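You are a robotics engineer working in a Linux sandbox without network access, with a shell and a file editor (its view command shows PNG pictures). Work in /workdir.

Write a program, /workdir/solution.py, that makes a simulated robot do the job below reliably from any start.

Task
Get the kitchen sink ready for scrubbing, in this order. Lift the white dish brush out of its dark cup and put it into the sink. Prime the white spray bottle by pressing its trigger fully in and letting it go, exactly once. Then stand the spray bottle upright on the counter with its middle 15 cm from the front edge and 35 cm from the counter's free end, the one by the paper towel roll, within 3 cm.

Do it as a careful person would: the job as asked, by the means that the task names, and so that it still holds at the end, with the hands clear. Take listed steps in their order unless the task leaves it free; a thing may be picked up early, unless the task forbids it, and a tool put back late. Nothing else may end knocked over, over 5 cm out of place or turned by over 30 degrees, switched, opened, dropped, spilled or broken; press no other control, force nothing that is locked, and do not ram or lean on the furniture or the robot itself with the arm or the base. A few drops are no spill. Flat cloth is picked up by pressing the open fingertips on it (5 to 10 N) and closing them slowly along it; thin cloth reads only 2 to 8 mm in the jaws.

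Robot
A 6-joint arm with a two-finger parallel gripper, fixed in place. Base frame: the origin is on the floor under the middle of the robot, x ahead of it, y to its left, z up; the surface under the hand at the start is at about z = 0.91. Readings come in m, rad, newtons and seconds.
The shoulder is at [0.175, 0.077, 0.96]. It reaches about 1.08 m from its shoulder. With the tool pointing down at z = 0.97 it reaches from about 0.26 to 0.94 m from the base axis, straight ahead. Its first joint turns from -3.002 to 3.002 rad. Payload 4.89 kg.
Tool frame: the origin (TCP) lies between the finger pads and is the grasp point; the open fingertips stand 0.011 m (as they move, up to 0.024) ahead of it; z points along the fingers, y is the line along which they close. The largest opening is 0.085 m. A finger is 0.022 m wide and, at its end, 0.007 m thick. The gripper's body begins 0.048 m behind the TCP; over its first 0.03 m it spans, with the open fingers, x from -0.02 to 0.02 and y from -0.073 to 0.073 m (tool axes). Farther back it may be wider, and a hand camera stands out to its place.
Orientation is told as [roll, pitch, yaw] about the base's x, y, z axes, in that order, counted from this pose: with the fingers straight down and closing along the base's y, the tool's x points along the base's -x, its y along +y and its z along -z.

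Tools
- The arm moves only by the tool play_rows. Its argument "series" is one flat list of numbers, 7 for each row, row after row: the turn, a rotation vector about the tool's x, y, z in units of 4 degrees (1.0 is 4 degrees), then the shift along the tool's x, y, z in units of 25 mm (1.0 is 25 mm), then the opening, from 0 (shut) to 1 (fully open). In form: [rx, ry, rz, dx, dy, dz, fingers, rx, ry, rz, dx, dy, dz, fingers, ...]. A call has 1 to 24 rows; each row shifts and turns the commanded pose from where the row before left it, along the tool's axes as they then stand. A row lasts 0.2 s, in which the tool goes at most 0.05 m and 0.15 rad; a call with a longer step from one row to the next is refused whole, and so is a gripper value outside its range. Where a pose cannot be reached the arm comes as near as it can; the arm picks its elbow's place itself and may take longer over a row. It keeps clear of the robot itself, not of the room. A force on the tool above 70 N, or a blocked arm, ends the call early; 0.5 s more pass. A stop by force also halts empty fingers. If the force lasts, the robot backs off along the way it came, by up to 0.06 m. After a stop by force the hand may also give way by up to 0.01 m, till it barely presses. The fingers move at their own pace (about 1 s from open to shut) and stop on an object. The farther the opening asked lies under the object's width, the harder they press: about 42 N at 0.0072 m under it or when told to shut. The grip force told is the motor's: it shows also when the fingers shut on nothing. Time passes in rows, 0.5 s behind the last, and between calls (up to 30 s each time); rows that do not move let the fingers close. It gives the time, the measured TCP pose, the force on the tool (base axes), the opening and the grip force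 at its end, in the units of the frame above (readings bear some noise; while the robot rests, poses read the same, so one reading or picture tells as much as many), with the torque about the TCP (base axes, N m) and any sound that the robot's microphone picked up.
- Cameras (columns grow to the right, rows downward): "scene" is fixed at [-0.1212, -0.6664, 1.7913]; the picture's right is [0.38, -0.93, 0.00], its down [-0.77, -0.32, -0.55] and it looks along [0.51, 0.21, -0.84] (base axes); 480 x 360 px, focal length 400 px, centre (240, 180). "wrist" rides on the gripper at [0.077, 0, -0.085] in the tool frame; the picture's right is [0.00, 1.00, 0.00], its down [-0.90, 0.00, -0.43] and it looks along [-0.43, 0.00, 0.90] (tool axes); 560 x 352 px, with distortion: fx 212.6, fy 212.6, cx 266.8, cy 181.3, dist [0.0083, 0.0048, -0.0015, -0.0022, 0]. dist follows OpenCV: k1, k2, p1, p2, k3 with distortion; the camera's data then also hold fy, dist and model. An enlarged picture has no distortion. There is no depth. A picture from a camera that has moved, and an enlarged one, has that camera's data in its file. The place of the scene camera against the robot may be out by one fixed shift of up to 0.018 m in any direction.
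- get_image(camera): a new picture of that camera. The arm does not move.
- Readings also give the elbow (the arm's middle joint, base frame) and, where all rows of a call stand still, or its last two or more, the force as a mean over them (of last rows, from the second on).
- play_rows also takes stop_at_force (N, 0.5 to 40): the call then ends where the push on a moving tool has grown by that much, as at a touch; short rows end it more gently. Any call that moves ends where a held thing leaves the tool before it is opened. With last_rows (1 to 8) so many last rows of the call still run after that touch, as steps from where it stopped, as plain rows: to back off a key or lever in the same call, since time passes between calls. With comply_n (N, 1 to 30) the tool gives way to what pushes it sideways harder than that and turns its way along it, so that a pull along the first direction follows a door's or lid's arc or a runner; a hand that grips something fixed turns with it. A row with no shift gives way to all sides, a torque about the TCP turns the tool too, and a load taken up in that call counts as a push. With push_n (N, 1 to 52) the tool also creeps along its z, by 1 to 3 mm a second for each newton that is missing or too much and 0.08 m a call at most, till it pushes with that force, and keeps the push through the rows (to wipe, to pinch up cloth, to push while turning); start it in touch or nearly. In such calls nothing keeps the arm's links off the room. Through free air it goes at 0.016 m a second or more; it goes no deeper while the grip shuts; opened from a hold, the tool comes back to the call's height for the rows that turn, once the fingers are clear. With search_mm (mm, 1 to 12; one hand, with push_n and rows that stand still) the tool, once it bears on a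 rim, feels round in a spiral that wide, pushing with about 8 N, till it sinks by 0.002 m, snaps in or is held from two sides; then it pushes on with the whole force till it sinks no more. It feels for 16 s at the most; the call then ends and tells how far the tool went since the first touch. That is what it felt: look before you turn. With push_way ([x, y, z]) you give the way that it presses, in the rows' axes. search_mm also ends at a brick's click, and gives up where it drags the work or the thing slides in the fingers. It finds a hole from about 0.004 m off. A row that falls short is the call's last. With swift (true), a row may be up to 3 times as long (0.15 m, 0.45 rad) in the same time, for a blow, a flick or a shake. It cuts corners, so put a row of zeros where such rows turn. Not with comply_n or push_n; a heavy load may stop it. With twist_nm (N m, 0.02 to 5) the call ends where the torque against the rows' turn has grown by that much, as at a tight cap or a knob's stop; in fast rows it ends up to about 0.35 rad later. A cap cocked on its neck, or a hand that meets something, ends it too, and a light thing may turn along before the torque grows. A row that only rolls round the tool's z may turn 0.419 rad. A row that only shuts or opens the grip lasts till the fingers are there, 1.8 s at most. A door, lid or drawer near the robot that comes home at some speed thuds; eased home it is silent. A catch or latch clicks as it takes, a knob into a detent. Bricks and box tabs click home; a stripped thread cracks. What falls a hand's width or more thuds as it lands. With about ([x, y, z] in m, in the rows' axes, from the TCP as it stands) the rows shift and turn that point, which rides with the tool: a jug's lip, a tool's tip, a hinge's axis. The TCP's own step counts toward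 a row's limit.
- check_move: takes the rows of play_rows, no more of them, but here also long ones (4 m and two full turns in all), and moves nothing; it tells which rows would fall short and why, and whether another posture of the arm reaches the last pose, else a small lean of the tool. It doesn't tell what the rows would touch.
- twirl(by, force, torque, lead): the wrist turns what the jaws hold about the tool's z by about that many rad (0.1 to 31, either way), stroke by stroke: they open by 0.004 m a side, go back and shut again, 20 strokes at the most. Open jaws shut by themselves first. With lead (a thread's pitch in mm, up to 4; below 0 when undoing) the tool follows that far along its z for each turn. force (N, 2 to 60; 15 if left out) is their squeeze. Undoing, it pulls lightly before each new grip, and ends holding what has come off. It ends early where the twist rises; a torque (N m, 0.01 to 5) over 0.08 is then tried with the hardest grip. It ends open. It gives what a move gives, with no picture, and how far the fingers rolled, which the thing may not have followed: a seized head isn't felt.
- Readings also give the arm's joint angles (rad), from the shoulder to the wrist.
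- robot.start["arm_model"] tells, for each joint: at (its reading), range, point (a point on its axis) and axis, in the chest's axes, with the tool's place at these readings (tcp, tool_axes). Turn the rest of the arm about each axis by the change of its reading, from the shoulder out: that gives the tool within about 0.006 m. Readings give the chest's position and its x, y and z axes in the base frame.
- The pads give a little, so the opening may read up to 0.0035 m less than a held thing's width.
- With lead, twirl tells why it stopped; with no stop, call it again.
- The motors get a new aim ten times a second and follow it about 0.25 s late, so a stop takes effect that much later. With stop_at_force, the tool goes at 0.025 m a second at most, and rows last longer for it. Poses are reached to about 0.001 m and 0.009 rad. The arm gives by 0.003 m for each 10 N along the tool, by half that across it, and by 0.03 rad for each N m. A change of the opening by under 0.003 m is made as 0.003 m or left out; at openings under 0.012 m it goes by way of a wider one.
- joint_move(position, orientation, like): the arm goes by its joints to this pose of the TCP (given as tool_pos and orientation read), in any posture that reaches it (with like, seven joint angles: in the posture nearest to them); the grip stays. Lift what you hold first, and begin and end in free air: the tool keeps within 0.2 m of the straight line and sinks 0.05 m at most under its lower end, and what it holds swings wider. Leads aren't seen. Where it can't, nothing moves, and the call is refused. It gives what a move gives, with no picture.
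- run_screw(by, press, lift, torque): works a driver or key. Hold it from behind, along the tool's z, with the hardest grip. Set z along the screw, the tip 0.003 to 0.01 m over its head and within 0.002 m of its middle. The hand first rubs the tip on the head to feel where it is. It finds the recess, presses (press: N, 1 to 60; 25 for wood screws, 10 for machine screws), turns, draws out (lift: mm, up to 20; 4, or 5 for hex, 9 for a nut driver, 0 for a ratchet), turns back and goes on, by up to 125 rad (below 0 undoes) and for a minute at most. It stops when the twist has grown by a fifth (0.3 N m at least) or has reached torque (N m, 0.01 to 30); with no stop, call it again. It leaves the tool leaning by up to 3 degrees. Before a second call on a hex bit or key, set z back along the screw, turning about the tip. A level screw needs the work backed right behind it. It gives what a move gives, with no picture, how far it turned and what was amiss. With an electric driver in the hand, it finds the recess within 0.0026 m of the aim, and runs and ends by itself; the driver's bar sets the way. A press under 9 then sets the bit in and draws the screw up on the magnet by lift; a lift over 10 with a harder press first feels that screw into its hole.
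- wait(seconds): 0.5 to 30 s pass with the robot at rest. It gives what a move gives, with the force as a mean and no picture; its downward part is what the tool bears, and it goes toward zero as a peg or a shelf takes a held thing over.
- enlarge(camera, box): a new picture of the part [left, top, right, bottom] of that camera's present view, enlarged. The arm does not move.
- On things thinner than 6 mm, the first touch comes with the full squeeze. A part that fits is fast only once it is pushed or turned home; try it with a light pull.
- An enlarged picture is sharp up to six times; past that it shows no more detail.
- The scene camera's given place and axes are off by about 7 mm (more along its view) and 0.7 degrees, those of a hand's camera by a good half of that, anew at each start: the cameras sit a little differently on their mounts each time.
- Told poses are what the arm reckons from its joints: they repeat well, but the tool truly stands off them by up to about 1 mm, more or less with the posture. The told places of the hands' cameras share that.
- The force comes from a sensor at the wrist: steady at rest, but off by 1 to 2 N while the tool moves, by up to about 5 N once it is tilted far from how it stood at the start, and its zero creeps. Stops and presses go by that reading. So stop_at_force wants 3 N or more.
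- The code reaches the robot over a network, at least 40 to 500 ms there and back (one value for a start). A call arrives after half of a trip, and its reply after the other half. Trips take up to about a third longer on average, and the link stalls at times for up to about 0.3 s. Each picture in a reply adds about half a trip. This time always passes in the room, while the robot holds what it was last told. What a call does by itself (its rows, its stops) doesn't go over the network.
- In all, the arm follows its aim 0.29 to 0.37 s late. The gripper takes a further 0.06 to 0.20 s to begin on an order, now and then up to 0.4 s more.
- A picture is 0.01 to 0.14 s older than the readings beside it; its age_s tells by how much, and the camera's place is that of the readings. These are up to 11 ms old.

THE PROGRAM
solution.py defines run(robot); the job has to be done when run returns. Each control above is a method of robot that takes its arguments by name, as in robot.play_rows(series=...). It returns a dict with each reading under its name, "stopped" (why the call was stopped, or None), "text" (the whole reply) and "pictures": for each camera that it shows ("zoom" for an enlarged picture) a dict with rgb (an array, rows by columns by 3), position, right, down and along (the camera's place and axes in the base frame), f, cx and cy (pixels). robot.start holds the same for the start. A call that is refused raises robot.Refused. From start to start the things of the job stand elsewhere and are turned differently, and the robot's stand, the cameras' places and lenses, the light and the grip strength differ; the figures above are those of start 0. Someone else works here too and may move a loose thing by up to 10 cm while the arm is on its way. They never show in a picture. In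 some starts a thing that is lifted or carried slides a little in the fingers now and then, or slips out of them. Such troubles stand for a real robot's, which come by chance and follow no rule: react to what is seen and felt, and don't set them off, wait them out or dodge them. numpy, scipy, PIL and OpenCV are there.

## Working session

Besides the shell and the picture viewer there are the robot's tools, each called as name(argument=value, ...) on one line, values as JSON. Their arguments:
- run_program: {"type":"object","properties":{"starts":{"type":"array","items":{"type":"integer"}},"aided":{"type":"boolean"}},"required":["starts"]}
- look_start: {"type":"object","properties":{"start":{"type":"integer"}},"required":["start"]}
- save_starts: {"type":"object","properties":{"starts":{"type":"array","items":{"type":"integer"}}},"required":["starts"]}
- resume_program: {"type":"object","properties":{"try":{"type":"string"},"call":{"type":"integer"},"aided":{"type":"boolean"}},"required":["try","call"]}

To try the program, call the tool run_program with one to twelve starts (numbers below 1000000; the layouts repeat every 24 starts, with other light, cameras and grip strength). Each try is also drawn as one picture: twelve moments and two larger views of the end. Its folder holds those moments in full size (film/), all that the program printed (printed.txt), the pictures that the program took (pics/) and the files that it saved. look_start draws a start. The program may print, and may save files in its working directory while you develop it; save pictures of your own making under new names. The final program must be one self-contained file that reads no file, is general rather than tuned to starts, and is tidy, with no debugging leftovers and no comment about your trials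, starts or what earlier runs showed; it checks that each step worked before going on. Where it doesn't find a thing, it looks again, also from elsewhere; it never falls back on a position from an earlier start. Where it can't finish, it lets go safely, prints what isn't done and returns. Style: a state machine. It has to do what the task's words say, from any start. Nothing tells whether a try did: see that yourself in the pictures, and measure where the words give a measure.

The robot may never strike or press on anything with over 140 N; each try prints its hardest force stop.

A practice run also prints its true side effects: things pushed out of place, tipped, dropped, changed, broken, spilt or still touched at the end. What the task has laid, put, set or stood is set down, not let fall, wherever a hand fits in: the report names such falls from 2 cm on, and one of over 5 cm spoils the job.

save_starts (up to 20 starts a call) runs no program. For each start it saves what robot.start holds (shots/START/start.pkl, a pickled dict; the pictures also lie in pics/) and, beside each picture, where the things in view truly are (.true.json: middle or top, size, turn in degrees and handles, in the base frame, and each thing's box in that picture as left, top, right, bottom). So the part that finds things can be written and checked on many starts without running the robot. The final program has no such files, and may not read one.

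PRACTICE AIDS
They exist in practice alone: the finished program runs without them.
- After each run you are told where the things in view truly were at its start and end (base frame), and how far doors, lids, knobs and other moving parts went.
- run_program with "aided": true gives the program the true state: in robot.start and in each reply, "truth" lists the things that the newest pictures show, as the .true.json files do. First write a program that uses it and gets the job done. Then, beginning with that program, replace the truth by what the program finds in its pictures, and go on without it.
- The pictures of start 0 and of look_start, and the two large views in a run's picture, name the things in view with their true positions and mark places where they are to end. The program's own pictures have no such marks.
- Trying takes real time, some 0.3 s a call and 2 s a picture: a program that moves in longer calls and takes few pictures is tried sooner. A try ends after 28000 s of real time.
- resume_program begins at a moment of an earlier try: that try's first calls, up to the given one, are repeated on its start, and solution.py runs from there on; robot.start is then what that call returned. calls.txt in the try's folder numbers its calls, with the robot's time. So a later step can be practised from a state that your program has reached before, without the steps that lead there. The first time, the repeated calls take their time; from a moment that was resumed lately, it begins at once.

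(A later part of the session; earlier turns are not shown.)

View /workdir/dev/m_scene0.png

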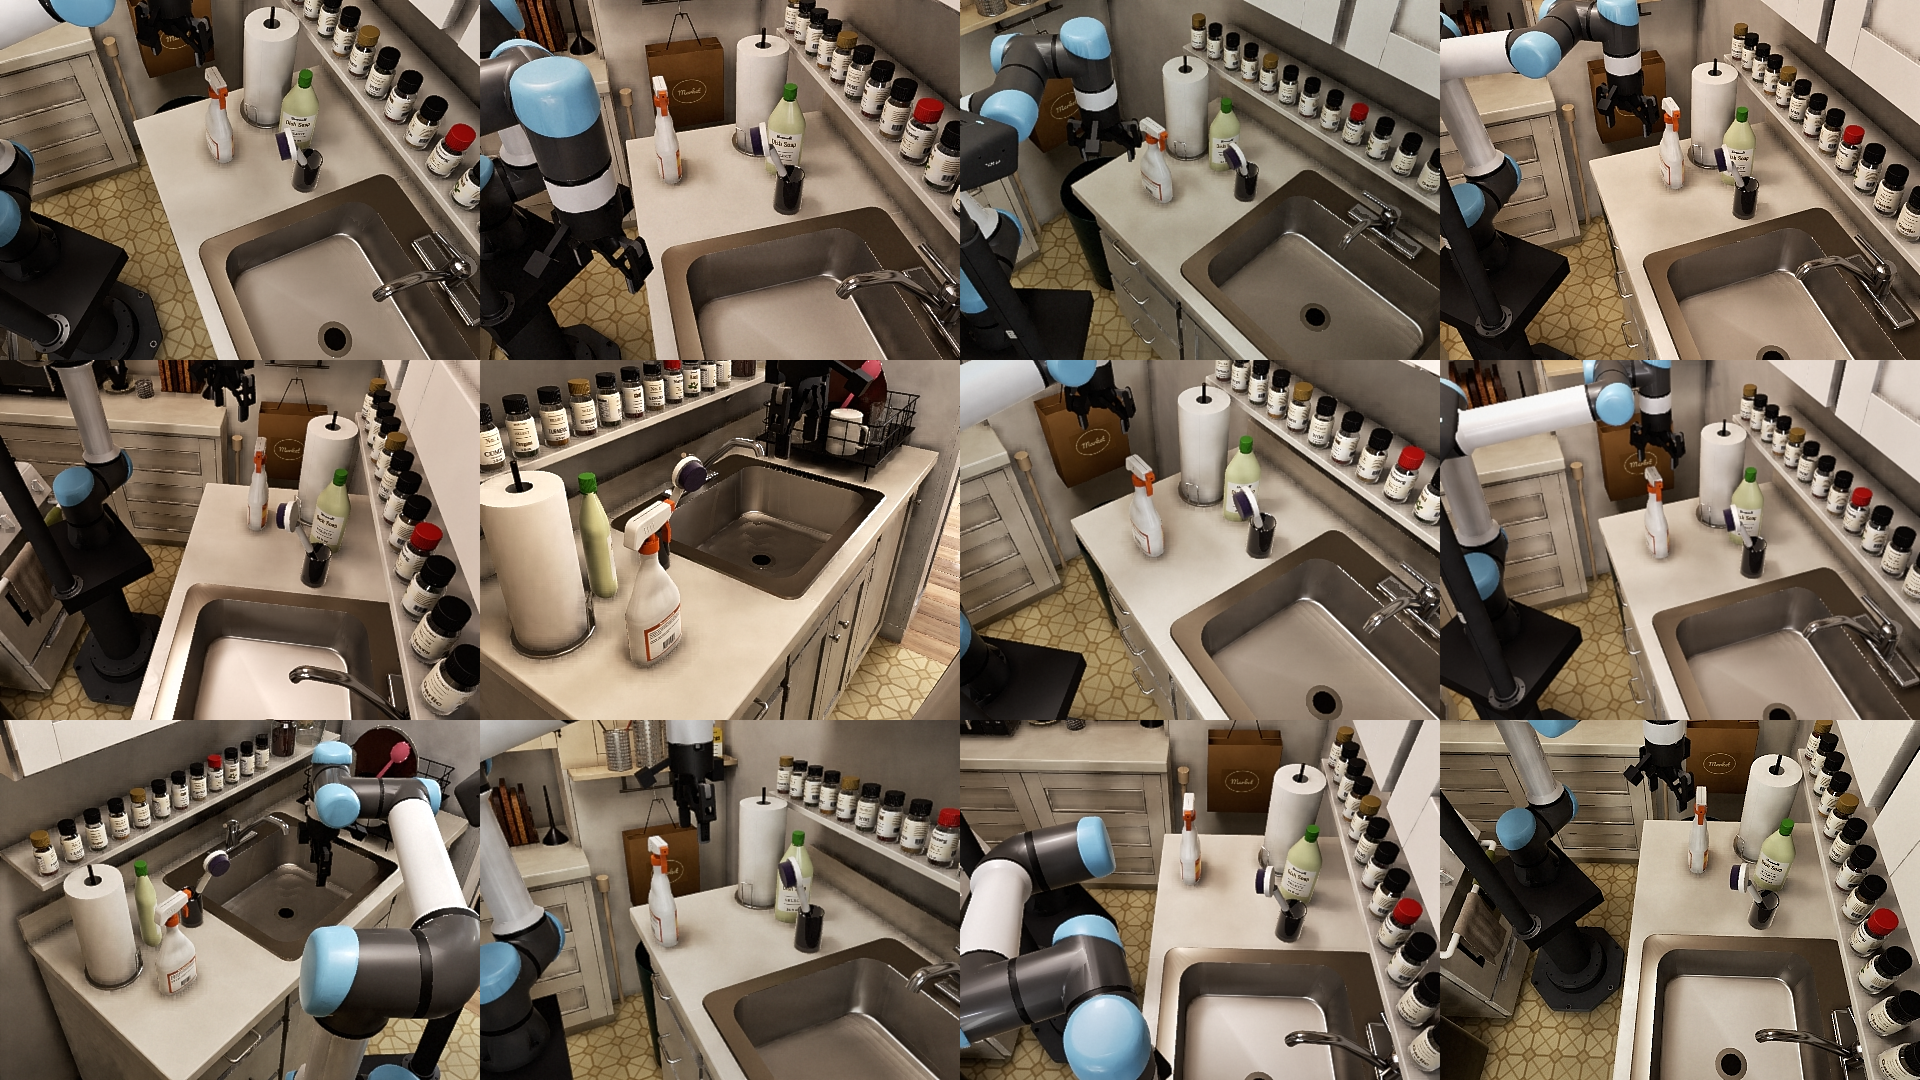

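View /workdir/dev/m_scene1.png

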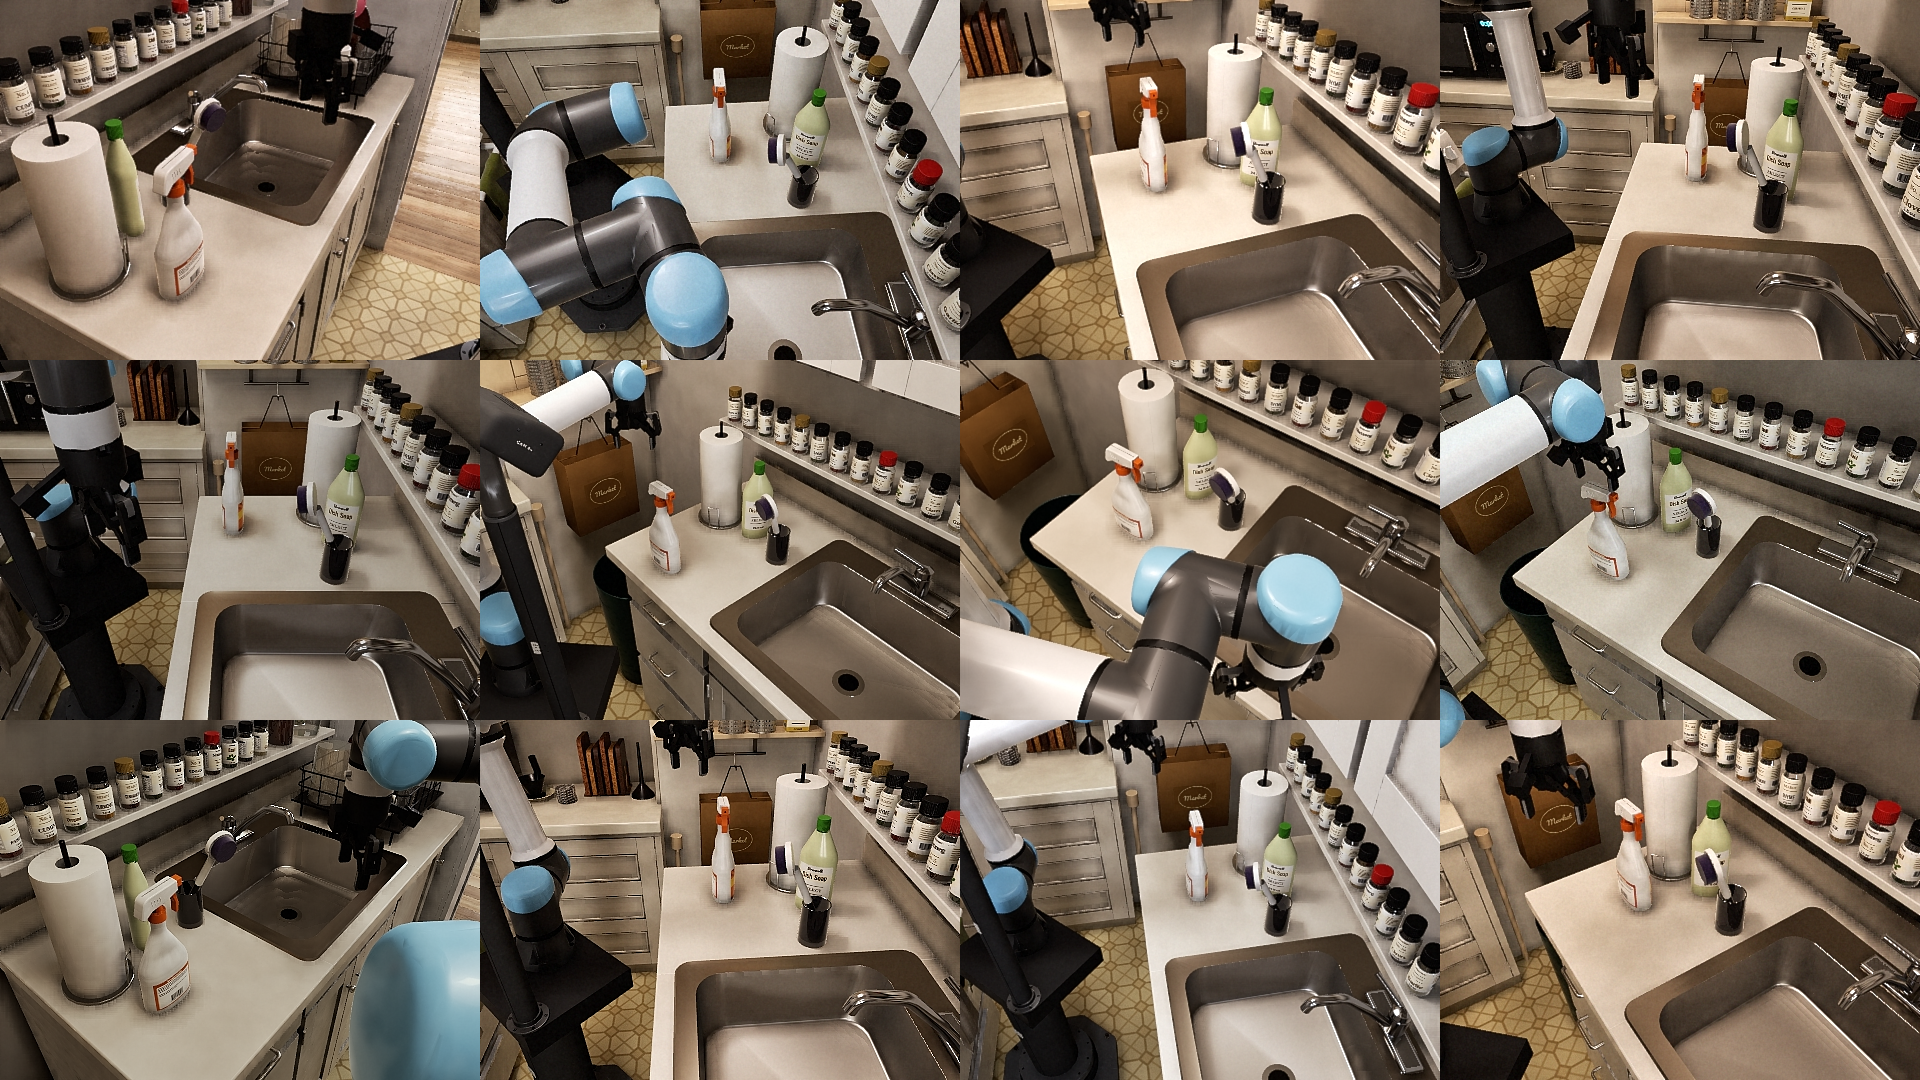

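View /workdir/dev/m_wrist0.png

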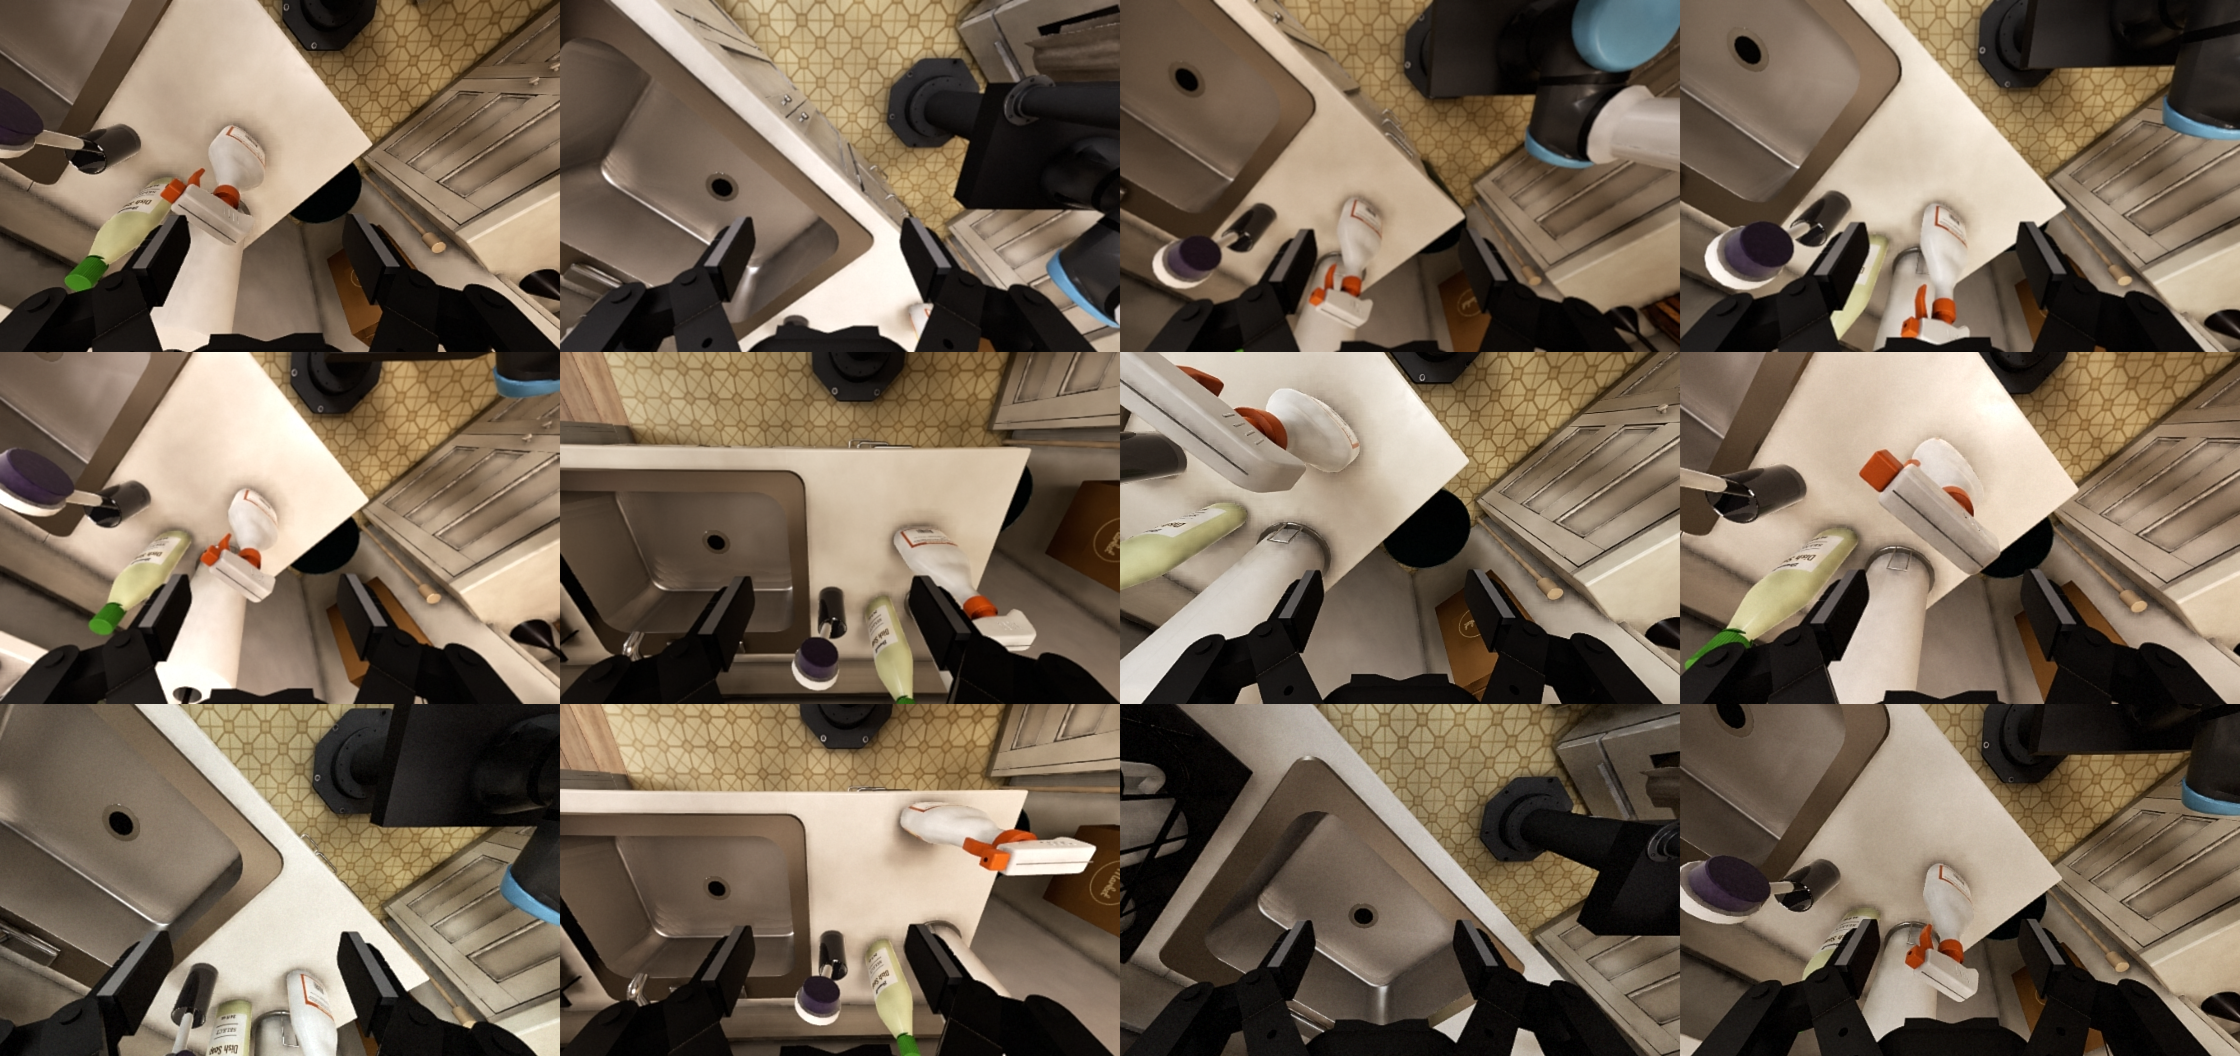

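```bash
cd /workdir && cat > dev/lib.py <<'E'
import numpy as np, pickle, json
from scipy.spatial.transform import Rotation as Rot
R0=np.diag([-1.,1,-1])
def unit(v): v=np.asarray(v,float); return v/np.linalg.norm(v)
def pose(r): return np.array(r['tool_pos']), Rot.from_euler('xyz',r['orientation']).as_matrix()@R0
def euler(R): return Rot.from_matrix(R@R0.T).as_euler('xyz')
def frame(z,x=None,y=None):
    z=unit(z)
    if x is not None:
        x=unit(np.asarray(x)-z*np.dot(x,z)); y=np.cross(z,x)
    else:
        y=unit(np.asarray(y)-z*np.dot(y,z)); x=np.cross(y,z)
    return np.column_stack([x,y,z])
class Arm:
    def __init__(s,start):
        m=start['arm_model']; idx=[0,1,3,4,5,6]
        s.idx=idx
        c=np.array(start['chest position'])
        s.q0=np.array(m['at'])[idx]; s.rng=np.array(m['range'])[idx]
        s.pt=np.array(m['point'])[idx]+c; s.ax=np.array([unit(m['axis'][i]) for i in idx])
        s.tcp=np.array(m['tcp'])+c; s.R=Rot.from_matrix(np.array(m['tool_axes']).T).as_matrix()
    def fk(s,q):
        R=np.eye(3);t=np.zeros(3);P=[];A=[]
        for i in range(6):
            P.append(R@s.pt[i]+t);A.append(R@s.ax[i])
            Q=Rot.from_rotvec(s.ax[i]*(q[i]-s.q0[i])).as_matrix()
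            t=t+R@(s.pt[i]-Q@s.pt[i]);R=R@Q
        return R@s.tcp+t,R@s.R,np.array(P),np.array(A)
    def ik(s,p,R,q):
        q=np.array(q,float)
        for _ in range(100):
            pp,RR,P,A=s.fk(q)
            e=np.r_[p-pp,0.3*Rot.from_matrix(R@RR.T).as_rotvec()]
            if np.linalg.norm(e)<2e-4: return q
            J=np.vstack([np.cross(A,pp-P).T,0.3*A.T])
            d=J.T@np.linalg.solve(J@J.T+1e-4*np.eye(6),e)
            q=np.clip(q+d*min(1,0.3/np.abs(d).max()),s.rng[:,0],s.rng[:,1])
        return None
class Bot:
    def __init__(s,robot):
        s.r=robot; s.last=robot.start; s.open=1.0
        s.arm=Arm(robot.start) if 'arm_model' in robot.start else None
    def rows(s,p0,Ra,p1,Rb,step=0.04,astep=0.13,n=None):
        rv=Rot.from_matrix(Ra.T@Rb).as_rotvec()
        n=n or max(1,int(np.ceil(max(np.linalg.norm(p1-p0)/step,np.linalg.norm(rv)/astep))))
        out=[];R=Ra
        for i in range(n):
            out.append([*(rv/n/np.radians(4)),*(R.T@(p1-p0)/n/0.025),s.open])
            R=R@Rot.from_rotvec(rv/n).as_matrix()
        return out
    def go(s,p,R=None,step=0.04,astep=0.13,**kw):
        p0,Ra=pose(s.last); R=Ra if R is None else R
        rows=s.rows(p0,Ra,np.array(p,float),R,step,astep)
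        for i in range(0,len(rows),24):
            s.last=s.r.play_rows(series=[float(x) for r in rows[i:i+24] for x in r],**kw)
            if s.last['stopped']: print('STOP',s.last['stopped']);break
        p1,R1=pose(s.last)
        print('go',np.round(p,3),'err',np.round((p1-p)*1000,1),np.round(np.degrees(Rot.from_matrix(R1@R.T).magnitude()),2),'q',s.last['joint angles'],'F',s.last['contact_force'],'w',s.last['width'])
        return s.last
    def grip(s,o,n=1,**kw):
        s.open=o
        s.last=s.r.play_rows(series=[0,0,0,0,0,0,o]*n,**kw); 
        print('grip',o,'w',s.last['width'],'ff',s.last['finger_force'],'F',s.last['contact_force'],s.last['ft_torque'])
        return s.last
def truth(r): return {t['name']:t for t in (r['truth']['things'] if isinstance(r['truth'],dict) else r['truth'])}
def project(c,P):
    d=np.asarray(P,float)-c['position']; z=d@c['along']
    x=d@c['right']/z;y=d@c['down']/z
    if 'dist' in c:
        k1,k2,p1,p2,k3=c['dist'];r2=x*x+y*y;g=1+k1*r2+k2*r2**2+k3*r2**3
        x,y=x*g+2*p1*x*y+p2*(r2+2*x*x),y*g+p1*(r2+2*y*y)+2*p2*x*y
    return np.stack([c['cx']+c['f']*x,c['cy']+c.get('fy',c['f'])*y],-1)
E
cat > solution.py <<'E'
import sys; sys.path.insert(0,'/workdir/dev')
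from lib import *
def run(robot):
    b=Bot(robot)
    print(robot.start.keys()); print(type(robot.start['truth']), str(robot.start['truth'])[:300])
    u=unit([1,-1,0]);v=unit([1,1,0]);Z=np.array([0,0,1.])
    def K(a,c,z): return u*(a+0.4)+v*(c+0.28)+Z*z
    p,R=pose(b.last)
    r=b.go(p+Z*0.1)
    print(r.keys(), r['text'], list(r.get('pictures',{})))
    r=b.go(K(0.05,-0.3,1.40),frame(-Z,x=-u))
    r=robot.get_image(camera='wrist'); print(r.keys(), r['text'])
    r=robot.enlarge(camera='wrist',box=[200,100,340,240]); print(r.keys(), r['text'], {k:(x.shape if k=='rgb' else x) for k,x in r['pictures']['zoom'].items()})
    r=robot.enlarge(camera='scene',box=[180,55,270,175]); print({k:(x.shape if k=='rgb' else x) for k,x in r['pictures']['zoom'].items()})
    r=robot.enlarge(camera='scene',box=[255,115,345,205]); print({k:(x.shape if k=='rgb' else x) for k,x in r['pictures']['zoom'].items()})
    r=robot.check_move(series=[0,0,0,0,0,1,1]); print(r)
E
python3 - <<'E'
import sys; sys.path.insert(0,'/workdir/dev')
from lib import *
import os; os.chdir('/workdir')
for s in range(24):
    d=pickle.load(open(f'shots/{s}/start.pkl','rb'))
    T={}
    for c in('scene','wrist'):
        for t in json.load(open(f'shots/{s}/pics/000_{c}.true.json'))['things']: T[t['name']]=t
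    y=np.radians(T['kitchen sink']['yaw']);u=np.array([np.cos(y),np.sin(y),0]);v=np.array([-u[1],u[0],0])
    sk=np.array(T['kitchen sink']['centre']);o=sk-u*0.28+v*0.725
    f=lambda P:np.round([(np.array(P)-o)@u,(np.array(P)-o)@v],3)
    print(s,int(np.degrees(y)),'base',f([0,0,0]),'bottle',f(T['spray bottle']['centre']),'tool',f(d['tool_pos']),d['tool_pos'][2],'cam',f(d['pictures']['scene']['position']),d['pictures']['scene']['position'][2])
    if s in(5,10):
        for n,t in T.items(): print('    ',n,f(t.get('centre',t.get('top'))),t.get('foot_top_z'),f(t['pivot']) if 'pivot' in t else '')
E
```

```text
0 -45 base [-0.4  -0.28] bottle [ 0.196 -0.194] tool [ 0.123 -0.196] 1.2579 cam [-0.014 -0.837] 1.7913
1 -45 base [-0.4  -0.23] bottle [ 0.103 -0.18 ] tool [-0.036 -0.656] 1.156 cam [ 0.043 -1.038] 1.6336
2 -45 base [-0.4  -0.23] bottle [ 0.172 -0.2  ] tool [-0.019 -0.307] 1.2741 cam [-0.361 -0.979] 1.9988
3 -45 base [-0.4  -0.23] bottle [ 0.214 -0.176] tool [ 0.066 -0.318] 1.2284 cam [-0.149 -1.232] 1.8804
4 -45 base [-0.4  -0.23] bottle [ 0.189 -0.171] tool [ 0.12  -0.206] 1.278 cam [ 0.239 -1.003] 1.6607
5 0 base [-0.4  -0.23] bottle [ 0.184 -0.186] tool [ 0.049 -0.383] 1.2572 cam [-0.234  0.253] 1.5126
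     dish brush [ 0.312 -0.385] [0.906, 1.181] 
     kitchen sink [ 0.28  -0.725] [0.74, 0.912] 
     spray bottle trigger [ 0.184 -0.222] None [ 0.184 -0.218]
     spray bottle [ 0.184 -0.186] [0.91, 1.18] 
     kitchen counter [ 0.15 -0.22] None 
     thyme jar [ 0.463 -0.39 ] [1.2, 1.3] 
     cinnamon jar [ 0.463 -0.324] [1.2, 1.3] 
     chili jar [ 0.463 -0.456] [1.2, 1.3] 
     turmeric jar [ 0.463 -0.258] [1.2, 1.3] 
     ginger jar [ 0.463 -0.522] [1.2, 1.3] 
     brush cup [ 0.356 -0.373] [0.91, 1.01] 
     dish soap bottle [ 0.389 -0.25 ] [0.91, 1.16] 
6 -45 base [-0.4  -0.28] bottle [ 0.134 -0.2  ] tool [ 0.123 -0.076] 1.2015 cam [-0.163 -0.857] 1.731
7 -45 base [-0.4  -0.28] bottle [ 0.136 -0.196] tool [ 0.152 -0.182] 1.1989 cam [-0.146 -1.237] 1.883
8 -45 base [-0.4  -0.28] bottle [ 0.21  -0.193] tool [ 0.038 -0.497] 1.185 cam [-0.453  0.304] 1.877
9 0 base [-0.4  -0.28] bottle [ 0.047 -0.19 ] tool [ 0.062 -0.386] 1.2655 cam [-0.181 -1.074] 1.5291
10 -45 base [-0.4  -0.23] bottle [ 0.093 -0.171] tool [ 0.056 -0.858] 1.1548 cam [ 0.153 -1.007] 1.8144
     dish brush [ 0.312 -0.385] [0.906, 1.181] 
     kitchen sink [ 0.28  -0.725] [0.74, 0.912] 
     spray bottle trigger [ 0.093 -0.208] None [ 0.093 -0.204]
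     spray bottle [ 0.093 -0.171] [0.91, 1.18] 
     kitchen counter [ 0.15 -0.22] None 
     mug [ 0.206 -1.088] [0.982, 1.098] 
     drinking glass [ 0.15  -1.175] [0.982, 1.113] 
     faucet spout [ 0.396 -0.722] None [ 0.527 -0.725]
     garlic jar [ 0.463 -0.787] [1.2, 1.298] 
     mixing tub [ 0.397 -1.117] [0.982, 1.168] 
     garlic jar lid [ 0.463 -0.787] [1.281, 1.301] 
     cloves jar [ 0.463 -0.72 ] [1.2, 1.3] 
11 -45 base [-0.4   -0.181] bottle [ 0.182 -0.174] tool [ 0.103 -0.255] 1.2384 cam [ 0.158 -0.869] 1.7875
12 -45 base [-0.4   -0.181] bottle [ 0.2   -0.176] tool [ 0.04  -0.358] 1.2312 cam [-0.166  0.272] 1.5365
13 -45 base [-0.35 -0.18] bottle [ 0.159 -0.193] tool [ 0.09  -0.819] 1.1558 cam [ 0.11 -0.95] 1.8092
14 -45 base [-0.4   -0.181] bottle [ 0.143 -0.169] tool [0.125 0.015] 1.2114 cam [-0.039 -1.035] 1.5632
15 -45 base [-0.4  -0.28] bottle [ 0.18  -0.167] tool [ 0.048 -0.436] 1.2479 cam [ 0.225 -1.118] 1.4981
16 -45 base [-0.4  -0.23] bottle [ 0.11  -0.166] tool [-0.036 -0.656] 1.2254 cam [ 0.146 -1.091] 1.5625
17 -45 base [-0.4  -0.23] bottle [ 0.093 -0.19 ] tool [ 0.125 -0.033] 1.2205 cam [-0.485 -1.103] 1.848
18 -45 base [-0.4  -0.28] bottle [ 0.188 -0.195] tool [-0.034 -0.682] 1.1563 cam [-0.236 -0.719] 1.7719
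19 0 base [-0.4  -0.23] bottle [ 0.158 -0.202] tool [ 0.16  -0.207] 1.1963 cam [-0.333 -0.731] 1.6978
20 -45 base [-0.4   -0.181] bottle [ 0.217 -0.169] tool [-0.009 -0.433] 1.1796 cam [-0.246  0.193] 1.5798
21 -45 base [-0.35 -0.28] bottle [ 0.165 -0.166] tool [ 0.089 -0.088] 1.2331 cam [ 0.087 -1.101] 1.5312
22 -45 base [-0.4  -0.23] bottle [ 0.167 -0.195] tool [ 0.047 -0.074] 1.2678 cam [-0.005 -1.208] 1.9452
23 -45 base [-0.4  -0.28] bottle [ 0.221 -0.177] tool [ 0.052 -0.243] 1.2498 cam [-0.146 -0.918] 1.6797
```

run_program(starts=[0], aided=true)

```text
start 0: the program ran to its end; ended at 5 s after 7 calls; force stops 0; side effects: none; picture: runs/003_start0/film.png
truly, at the start (base frame, m): dish brush middle [0.429, -0.577, 1.044], turned -146.0 degrees; kitchen sink middle [0.166, -0.795, 0.826], turned -45.0 degrees; spray bottle trigger middle [0.456, -0.385, 1.135], turned to -0.0 degrees (shut 0.0, open 20.0); spray bottle middle [0.482, -0.36, 1.045], turned 45.0 degrees; kitchen counter top [0.431, -0.346, 0.91], turned -45.0 degrees; paper towel roll middle [0.665, -0.422, 1.058], turned -45.0 degrees; oregano jar middle [0.673, -0.548, 1.25], turned -166.0 degrees; turmeric jar middle [0.626, -0.595, 1.25], turned -156.0 degrees; cumin jar middle [0.719, -0.502, 1.25], turned -133.0 degrees; cinnamon jar middle [0.579, -0.642, 1.25], turned -145.0 degrees; paprika jar middle [0.766, -0.455, 1.25], turned -97.0 degrees; dish soap bottle middle [0.579, -0.537, 1.035], turned -75.0 degrees; thyme jar middle [0.533, -0.688, 1.25], turned -103.0 degrees; paper towel stand middle [0.662, -0.421, 1.075], turned 155.0 degrees; chili jar middle [0.486, -0.735, 1.25], turned -148.0 degrees; brush cup middle [0.469, -0.6, 0.96], turned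 -45.0 degrees
truly, at the end (base frame, m): dish brush middle [0.429, -0.577, 1.044], turned -146.0 degrees; kitchen sink middle [0.166, -0.795, 0.826], turned -45.0 degrees; spray bottle trigger middle [0.456, -0.385, 1.135], turned to -0.0 degrees (shut 0.0, open 20.0); spray bottle middle [0.482, -0.36, 1.045], turned 45.0 degrees; kitchen counter top [0.431, -0.346, 0.91], turned -45.0 degrees; cinnamon jar middle [0.579, -0.642, 1.25], turned -145.0 degrees; turmeric jar middle [0.626, -0.595, 1.25], turned -156.0 degrees; thyme jar middle [0.533, -0.688, 1.25], turned -103.0 degrees
truly, parts that move: spray bottle trigger turns from 0 (shut) to 20 (open) degrees: -0 at the start, -0 to -0 on the way, -0 at the end
92]
chest position: [-0.0001, -0.0, 0.9599]
chest axes: [[1.0, 0.0, 0.0], [0.0, 1.0, 0.0], [0.0, 0.0, 1.0]] []
go [ 0.304 -0.332  1.4  ] err [ 0.2  0.1 -0.4] 0.12 q [-1.267, -0.016, 0.0, 0.873, 0.859, 1.573, -0.48] F [0.5, 0.2, -0.4] w 0.0851
dict_keys(['stopped', 'text', 'taken', 'truth', 'pictures']) taken
dict_keys(['stopped', 'text', '2.50 times; it has an f, cx and cy of its own', 'truth', 'pictures']) 2.50 times; it has an f, cx and cy of its own {'position': array([ 0.2499, -0.2777,  1.4841]), 'right': array([ 0.7065,  0.7077, -0.0044]), 'down': array([ 0.6407, -0.637 ,  0.4287]), 'along': array([ 0.3006, -0.3057, -0.9034]), 'f': 531.9, 'cx': 271.5, 'cy': 202.8, 'age_s': 0.035, 'rgb': (350, 560, 3)}
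{'position': array([-0.1212, -0.6664,  1.7913]), 'right': array([ 0.38 , -0.925,  0.   ]), 'down': array([-0.7724, -0.3173, -0.5502]), 'along': array([ 0.5089,  0.209 , -0.8351]), 'f': 1199.5, 'cx': 285.0, 'cy': 375.0, 'age_s': 0.024, 'rgb': (360, 480, 3)}
{'position': array([-0.1212, -0.6664,  1.7913]), 'right': array([ 0.38 , -0.925,  0.   ]), 'down': array([-0.7724, -0.3173, -0.5502]), 'along': array([ 0.5089,  0.209 , -0.8351]), 'f': 1599.4, 'cx': 0.0, 'cy': 260.0, 'age_s': 0.041, 'rgb': (360, 480, 3)}
{'stopped': None, 'text': 'every row is in reach', 'every row is in reach': '', 'truth': [{'name': 'dish brush', 'centre': [0.429, -0.577, 1.044], 'size': [0.068, 0.042, 0.271], 'yaw': -146.0, 'tilt': 26, 'foot_top_z': [0.906, 1.181]}, {'name': 'kitchen sink', 'centre': [0.166, -0.795, 0.826], 'size': [0.406, 0.516, 0.172], 'yaw': -45.0, 'tilt': 0, 'foot_top_z': [0.74, 0.912]}, {'name': 'spray bottle trigger', 'centre': [0.456, -0.385, 1.135], 'handles': [[0.451, -0.39, 1.13]], 'moves': 'turns', 'axis': [0.71, -0.71, 0.0], 'pivot': [0.459, -0.383, 1.158], 'now': -0.0, 'shut_open': [0.0, 20.0]}, {'name': 'spray bottle', 'centre': [0.482, -0.36, 1.045], 'size': [0.111, 0.058, 0.27], 'yaw': 45.0, 'tilt': 0, 'foot_top_z': [0.91, 1.18]}, {'name': 'kitchen counter', 'top': [0.431, -0.346, 0.91], 'size': [0.26, 0.38], 'yaw': -45.0}, {'name': 'cinnamon jar', 'centre': [0.579, -0.642, 1.25], 'size': [0.044, 0.044, 0.1], 'yaw': -145.0, 'tilt': 0, 'foot_top_z': [1.2, 1.3]}, {'name': 'turmeric jar', 'centre': [0.626, -0.595, 1.25], 'size': [0.044, 0.044, 0.1], 'yaw': -156.0, 'tilt': 0, 'foot_top_z': [1.2, 1.3]}, {'name': 'thyme jar', 'centre': [0.533, -0.688, 1.25], 'size': [0.044, 0.044, 0.1], 'yaw': -103.0, 'tilt': 0, 'foot_top_z': [1.2, 1.3]}], 'pictures': {}}
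```

```bash
cd /workdir && ls -R runs/003_start0 | head -50; cat runs/003_start0/calls.txt | cut -c1-250; cut -c1-400 runs/003_start0/printed.txt | head -30
```

```text
runs/003_start0:
calls.txt
film
film.png
pics
printed.txt
solution.py

runs/003_start0/film:
00_0s.png
01_0s.png
02_0s.png
03_0s.png
04_0s.png
05_0s.png
06_5s.png
07_5s.png
08_5s.png
09_5s.png
10_5s.png
11_5s.png

runs/003_start0/pics:
000_scene.json
000_scene.png
000_wrist.json
000_wrist.png
003_wrist.json
003_wrist.png
004_zoom.json
004_zoom.png
005_zoom.json
005_zoom.png
006_zoom.json
006_zoom.png
1 1.3 s play_rows
2 3.5 s play_rows
3 3.7 s get_image
4 3.9 s enlarge
5 4.1 s enlarge
6 4.4 s enlarge
7 4.6 s check_move
dict_keys(['stopped', 'text', 'time', 'tool_pos', 'orientation', 'contact_force', 'ft_torque', 'width', 'finger_force', 'joint angles', 'elbow', 'chest position', 'chest axes', 'truth', 'pictures', 'arm_model'])
<class 'list'> [{'name': 'dish brush', 'centre': [0.429, -0.577, 1.044], 'size': [0.068, 0.042, 0.271], 'yaw': -146.0, 'tilt': 26, 'foot_top_z': [0.906, 1.181]}, {'name': 'kitchen sink', 'centre': [0.166, -0.795, 0.826], 'size': [0.406, 0.516, 0.172], 'yaw': -45.0, 'tilt': 0, 'foot_top_z': [0.74, 0.912]}, {'name':
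go [ 0.429 -0.31   1.358] err [0.1 0.2 0.1] 0.16 q [-0.979, 0.082, 0.0, 0.904, 0.99, 1.571, -0.979] F [0.1, 0.3, -0.1] w 0.0851
dict_keys(['stopped', 'text', 'time', 'tool_pos', 'orientation', 'contact_force', 'ft_torque', 'width', 'finger_force', 'joint angles', 'elbow', "joints allow a turn about the tool's z of", 'chest position', 'chest axes', 'truth', 'pictures']) time: 1.3
tool_pos: [0.4294, -0.3093, 1.358]
orientation: [-0.002, -0.002, 0.0]
contact_force: [0.1, 0.3, -0.1]
ft_torque: [-0.04, 0.0, -0.01]
width: 0.0851
finger_force: 0.0
joint angles: [-0.979, 0.082, 0.0, 0.904, 0.99, 1.571, -0.979]
elbow: [0.0849, -0.0249, 1.384]
joints allow a turn about the tool's z of: [4.014, -1.92]
chest position: [-0.0001, -0.0, 0.9599]
chest axes: [[1.0, 0.0, 0.0], [0.0, 1.0, 0.0], [0.0, 0.0, 1.0]] []
go [ 0.304 -0.332  1.4  ] err [ 0.2  0.1 -0.4] 0.12 q [-1.267, -0.016, 0.0, 0.873, 0.859, 1.573, -0.48] F [0.5, 0.2, -0.4] w 0.0851
dict_keys(['stopped', 'text', 'taken', 'truth', 'pictures']) taken
dict_keys(['stopped', 'text', '2.50 times; it has an f, cx and cy of its own', 'truth', 'pictures']) 2.50 times; it has an f, cx and cy of its own {'position': array([ 0.2499, -0.2777,  1.4841]), 'right': array([ 0.7065,  0.7077, -0.0044]), 'down': array([ 0.6407, -0.637 ,  0.4287]), 'along': array([ 0.3006, -0.3057, -0.9034]), 'f': 531.9, 'cx': 271.5, 'cy': 202.8, 'age_s': 0.035, 'rgb': (350, 560
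{'position': array([-0.1212, -0.6664,  1.7913]), 'right': array([ 0.38 , -0.925,  0.   ]), 'down': array([-0.7724, -0.3173, -0.5502]), 'along': array([ 0.5089,  0.209 , -0.8351]), 'f': 1199.5, 'cx': 285.0, 'cy': 375.0, 'age_s': 0.024, 'rgb': (360, 480, 3)}
{'position': array([-0.1212, -0.6664,  1.7913]), 'right': array([ 0.38 , -0.925,  0.   ]), 'down': array([-0.7724, -0.3173, -0.5502]), 'along': array([ 0.5089,  0.209 , -0.8351]), 'f': 1599.4, 'cx': 0.0, 'cy': 260.0, 'age_s': 0.041, 'rgb': (360, 480, 3)}
{'stopped': None, 'text': 'every row is in reach', 'every row is in reach': '', 'truth': [{'name': 'dish brush', 'centre': [0.429, -0.577, 1.044], 'size': [0.068, 0.042, 0.271], 'yaw': -146.0, 'tilt': 26, 'foot_top_z': [0.906, 1.181]}, {'name': 'kitchen sink', 'centre': [0.166, -0.795, 0.826], 'size': [0.406, 0.516, 0.172], 'yaw': -45.0, 'tilt': 0, 'foot_top_z': [0.74, 0.912]}, {'name': 'spray bot
```

```bash
cd /workdir && cat >> dev/lib.py <<'E'
Z=np.array([0,0,1.])
CAM=np.array([0.077,0,-0.085]); CA=unit([-0.43,0,0.90])
def look_pose(cam,target,xhint):
    """tool pose so that wrist cam at cam looks at target"""
    a=unit(np.asarray(target)-cam); C=frame(a,x=xhint)
    T=frame(CA,x=[1,0,0]); R=C@T.T
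    return cam-R@CAM,R
def zoom_at(robot,P,half,camera='wrist',c=None):
    c=c or robot.get_image(camera=camera)['pictures'][camera]
    x,y=project(c,P); h,w=c['rgb'].shape[:2]
    hw=half*w/h
    return robot.enlarge(camera=camera,box=[int(max(0,x-hw)),int(max(0,y-half)),int(min(w,x+hw)),int(min(h,y+half))])['pictures']['zoom']
def loadpic(path):
    from PIL import Image
    c={k:(np.array(v) if isinstance(v,list) else v) for k,v in json.load(open(path+'.json')).items()}
    c['rgb']=np.array(Image.open(path+'.png').convert('RGB')); return c
def ortho(c,o,ex,ey,w,h,res):
    import cv2
    gx,gy=np.meshgrid(np.arange(w)*res,np.arange(h)*res)
    P=np.asarray(o)+gx[...,None]*ex+gy[...,None]*ey
    uv=project(c,P).astype(np.float32)
    return cv2.remap(c['rgb'],uv[...,0],uv[...,1],cv2.INTER_CUBIC)
E
cat > solution.py <<'E'
import sys; sys.path.insert(0,'/workdir/dev')
from lib import *
def run(robot):
    b=Bot(robot)
    u=unit([1,-1,0]);v=unit([1,1,0])
    def K(a,c,z): return u*(a+0.4)+v*(c+0.28)+Z*z
    p,R=pose(b.last)
    r=b.go(p+Z*0.08)
    r=b.go(K(0.0,-0.25,1.33),frame(-Z,x=-u))
    # bottle side
    tg=K(0.196,-0.194,1.13)
    b.go(*look_pose(K(0.0,-0.194,1.14),tg,-Z))
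    c=robot.get_image(camera='wrist')['pictures']['wrist']
    zoom_at(robot,tg,60,c=c); zoom_at(robot,K(0.196,-0.194,1.04),160,c=c)
    # front-ish of bottle
    b.go(K(0.05,-0.35,1.25),frame(-Z+0.5*u,x=-u))
    b.go(*look_pose(K(0.13,-0.42,1.20),tg,-Z))
    c=robot.get_image(camera='wrist')['pictures']['wrist']
    zoom_at(robot,tg,50,c=c)
    # brush from front
    tb=K(0.312,-0.385,1.07)
    b.go(*look_pose(K(0.05,-0.40,1.15),tb,-Z))
    c=robot.get_image(camera='wrist')['pictures']['wrist']
    zoom_at(robot,tb,120,c=c)
    # brush from the sink side
    b.go(K(0.1,-0.5,1.2),frame(-Z+0.5*v,x=-v))
    b.go(*look_pose(K(0.25,-0.64,1.13),tb,-Z))
    c=robot.get_image(camera='wrist')['pictures']['wrist']
    zoom_at(robot,tb,120,c=c); zoom_at(robot,K(0.275,-0.39,1.14),50,c=c)
    zoom_at(robot,tg,30,c=c)
    b.go(K(0.2,-0.55,1.3),frame(-Z,x=-u))
    b.go(*look_pose(K(0.15,-0.30,1.45),K(0.25,-0.3,1.0),-u))
    c=robot.get_image(camera='wrist')['pictures']['wrist']
    zoom_at(robot,K(0.196,-0.194,1.17),50,c=c);zoom_at(robot,K(0.275,-0.39,1.14),50,c=c)
E
```

```text
(no output)
```

run_program(starts=[0], aided=true)

```text
start 0: the program ran to its end; ended at 28 s after 24 calls; force stops 0; side effects: none; picture: runs/004_start0/film.png
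truly, at the start (base frame, m): dish brush middle [0.429, -0.577, 1.044], turned -146.0 degrees; kitchen sink middle [0.166, -0.795, 0.826], turned -45.0 degrees; spray bottle trigger middle [0.456, -0.385, 1.135], turned to -0.0 degrees (shut 0.0, open 20.0); spray bottle middle [0.482, -0.36, 1.045], turned 45.0 degrees; kitchen counter top [0.431, -0.346, 0.91], turned -45.0 degrees; paper towel roll middle [0.665, -0.422, 1.058], turned -45.0 degrees; oregano jar middle [0.673, -0.548, 1.25], turned -166.0 degrees; turmeric jar middle [0.626, -0.595, 1.25], turned -156.0 degrees; cumin jar middle [0.719, -0.502, 1.25], turned -133.0 degrees; cinnamon jar middle [0.579, -0.642, 1.25], turned -145.0 degrees; paprika jar middle [0.766, -0.455, 1.25], turned -97.0 degrees; dish soap bottle middle [0.579, -0.537, 1.035], turned -75.0 degrees; thyme jar middle [0.533, -0.688, 1.25], turned -103.0 degrees; paper towel stand middle [0.662, -0.421, 1.075], turned 155.0 degrees; chili jar middle [0.486, -0.735, 1.25], turned -148.0 degrees; brush cup middle [0.469, -0.6, 0.96], turned -45.0 degrees
truly, at the end (base frame, m): dish brush middle [0.429, -0.577, 1.044], turned -146.0 degrees; kitchen sink middle [0.166, -0.795, 0.826], turned -45.0 degrees; spray bottle trigger middle [0.456, -0.385, 1.135], turned to -0.0 degrees (shut 0.0, open 20.0); spray bottle middle [0.482, -0.36, 1.045], turned 45.0 degrees; kitchen counter top [0.431, -0.346, 0.91], turned -45.0 degrees; cinnamon jar middle [0.579, -0.642, 1.25], turned -145.0 degrees; turmeric jar middle [0.626, -0.595, 1.25], turned -156.0 degrees; thyme jar middle [0.533, -0.688, 1.25], turned -103.0 degrees; oregano jar middle [0.673, -0.548, 1.25], turned -166.0 degrees; chili jar middle [0.486, -0.735,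 1.25], turned -148.0 degrees; cumin jar middle [0.719, -0.502, 1.25], turned -133.0 degrees; ginger jar middle [0.439, -0.782, 1.25], turned -168.0 degrees; paprika jar middle [0.766, -0.455, 1.25], turned -97.0 degrees; nutmeg jar middle [0.393, -0.828, 1.25], turned -134.0 degrees; dish soap bottle middle [0.579, -0.537, 1.035], turned -75.0 degrees; paper towel roll middle [0.665, -0.422, 1.058], turned -45.0 degrees
truly, parts that move: spray bottle trigger turns from 0 (shut) to 20 (open) degrees: -0 at the start, -0 to -0 on the way, -0 at the end; faucet spout turns from -35 (shut) to 35 (open) degrees: 0 at the start, 0 to 0 on the way, 0 at the end; faucet lever turns from 0 (shut) to 30 (open) degrees: -0 at the start, -0 to -0 on the way, -0 at the end
go [ 0.429 -0.31   1.338] err [ 0.2 -0.1 -0.3] 0.0 q [-0.979, 0.052, 0.0, 0.997, 1.051, 1.571, -0.979] F [0.2, 0.3, -0.2] w 0.0851
go [ 0.304 -0.262  1.33 ] err [-0.1  0.3  0. ] 0.44 q [-1.208, -0.255, 0.0, 1.29, 1.038, 1.566, -0.422] F [0.5, 0.2, -0.2] w 0.0851
go [ 0.422 -0.301  1.167] err [-1.4  0.7 -0.8] 0.45 q [-1.159, -0.476, 0.0, 2.414, 2.976, 1.248, -0.19] F [0.2, -1.9, 2.8] w 0.0851
go [ 0.269 -0.368  1.25 ] err [-0.3 -0.2  0. ] 0.2 q [-1.581, -0.452, 0.0, 1.789, 1.672, 1.243, -0.738] F [0.1, -1.1, 0.8] w 0.0851
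go [ 0.376 -0.419  1.2  ] err [ 0.8 -0.2 -0.5] 0.28 q [-1.518, 0.073, 0.0, 1.44, 1.066, 0.843, -2.194] F [-0.2, -0.5, 0.5] w 0.0851
go [ 0.319 -0.479  1.149] err [-0.6 -0.5  0.5] 0.3 q [-1.599, -0.232, 0.0, 2.112, 2.496, 0.969, -0.674] F [0.4, -1.9, 2.2] w 0.0851
go [ 0.198 -0.509  1.2  ] err [ 0.3  0.7 -0.8] 0.11 q [-1.695, 0.227, 0.0, 1.141, 0.991, 1.293, -2.534] F [-0.4, 0.3, -0.4] w 0.0851
go [ 0.303 -0.655  1.138] err [-0.4 -0.5 -0.6] 0.29 q [-1.642, 0.712, 0.0, 0.693, 0.778, 0.878, -2.417] F [0.0, -0.2, 0.2] w 0.0851
go [ 0.233 -0.615  1.3  ] err [-1.  -0.   0.8] 0.34 q [-1.511, 0.457, 0.0, 0.576, 1.033, 1.564, -0.728] F [0.3, 0.6, -0.2] w 0.0851
go [ 0.414 -0.443  1.35 ] err [-15.6 -14.2  -5. ] 0.88 q [-1.138, 0.648, 0.0, 0.044, 0.494, 1.644, -0.349] F [-0.2, 0.4, -0.2] w 0.0851
```

```bash
cd /workdir && cat > dev/mont.py <<'E'
import sys,glob
from PIL import Image,ImageDraw
def mont(files,out,cols=3,scale=1.0,rot=0):
    ims=[Image.open(f).convert('RGB').rotate(rot,expand=True) for f in files]
    w=max(i.size[0] for i in ims);h=max(i.size[1] for i in ims)
    M=Image.new('RGB',(w*cols,h*((len(ims)+cols-1)//cols)))
    for k,(i,f) in enumerate(zip(ims,files)):
        ImageDraw.Draw(i).text((3,3),'/'.join(f.split('/')[-3::2]),fill=(0,255,0))
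        M.paste(i,(k%cols*w,k//cols*h))
    if scale!=1: M=M.resize((int(M.size[0]*scale),int(M.size[1]*scale)),Image.LANCZOS)
    M.save(out)
if __name__=='__main__':
    mont(sys.argv[5:],sys.argv[1],int(sys.argv[2]),float(sys.argv[3]),int(sys.argv[4]))
E
ls runs/004_start0/pics/*.png; python3 dev/mont.py dev/m.png 3 1 180 $(ls runs/004_start0/pics/*zoom.png) runs/004_start0/pics/004_wrist.png
```

```text
runs/004_start0/pics/000_scene.png
runs/004_start0/pics/000_wrist.png
runs/004_start0/pics/005_wrist.png
runs/004_start0/pics/006_zoom.png
runs/004_start0/pics/007_zoom.png
runs/004_start0/pics/011_wrist.png
runs/004_start0/pics/012_zoom.png
runs/004_start0/pics/014_wrist.png
runs/004_start0/pics/015_zoom.png
runs/004_start0/pics/019_wrist.png
runs/004_start0/pics/020_zoom.png
runs/004_start0/pics/021_zoom.png
runs/004_start0/pics/022_zoom.png
runs/004_start0/pics/026_wrist.png
runs/004_start0/pics/027_zoom.png
runs/004_start0/pics/028_zoom.pngTraceback (most recent call last):
  File "/workdir/dev/mont.py", line 13, in <module>
    mont(sys.argv[5:],sys.argv[1],int(sys.argv[2]),float(sys.argv[3]),int(sys.argv[4]))
    ~~~~^^^^^^^^^^^^^^^^^^^^^^^^^^^^^^^^^^^^^^^^^^^^^^^^^^^^^^^^^^^^^^^^^^^^^^^^^^^^^^^
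  File "/workdir/dev/mont.py", line 4, in mont
    ims=[Image.open(f).convert('RGB').rotate(rot,expand=True) for f in files]
         ~~~~~~~~~~^^^
    fp = builtins.open(filename, "rb")
FileNotFoundError: [Errno 2] No such file or directory: 'runs/004_start0/pics/004_wrist.png'
```

View /workdir/dev/m.png

```text
The path /workdir/dev/m.png does not exist. Please provide a valid path.
```

```bash
cd /workdir && python3 dev/mont.py dev/m.png 3 1 180 $(ls runs/004_start0/pics/*zoom.png) runs/004_start0/pics/005_wrist.png
```

```text
(no output)
```

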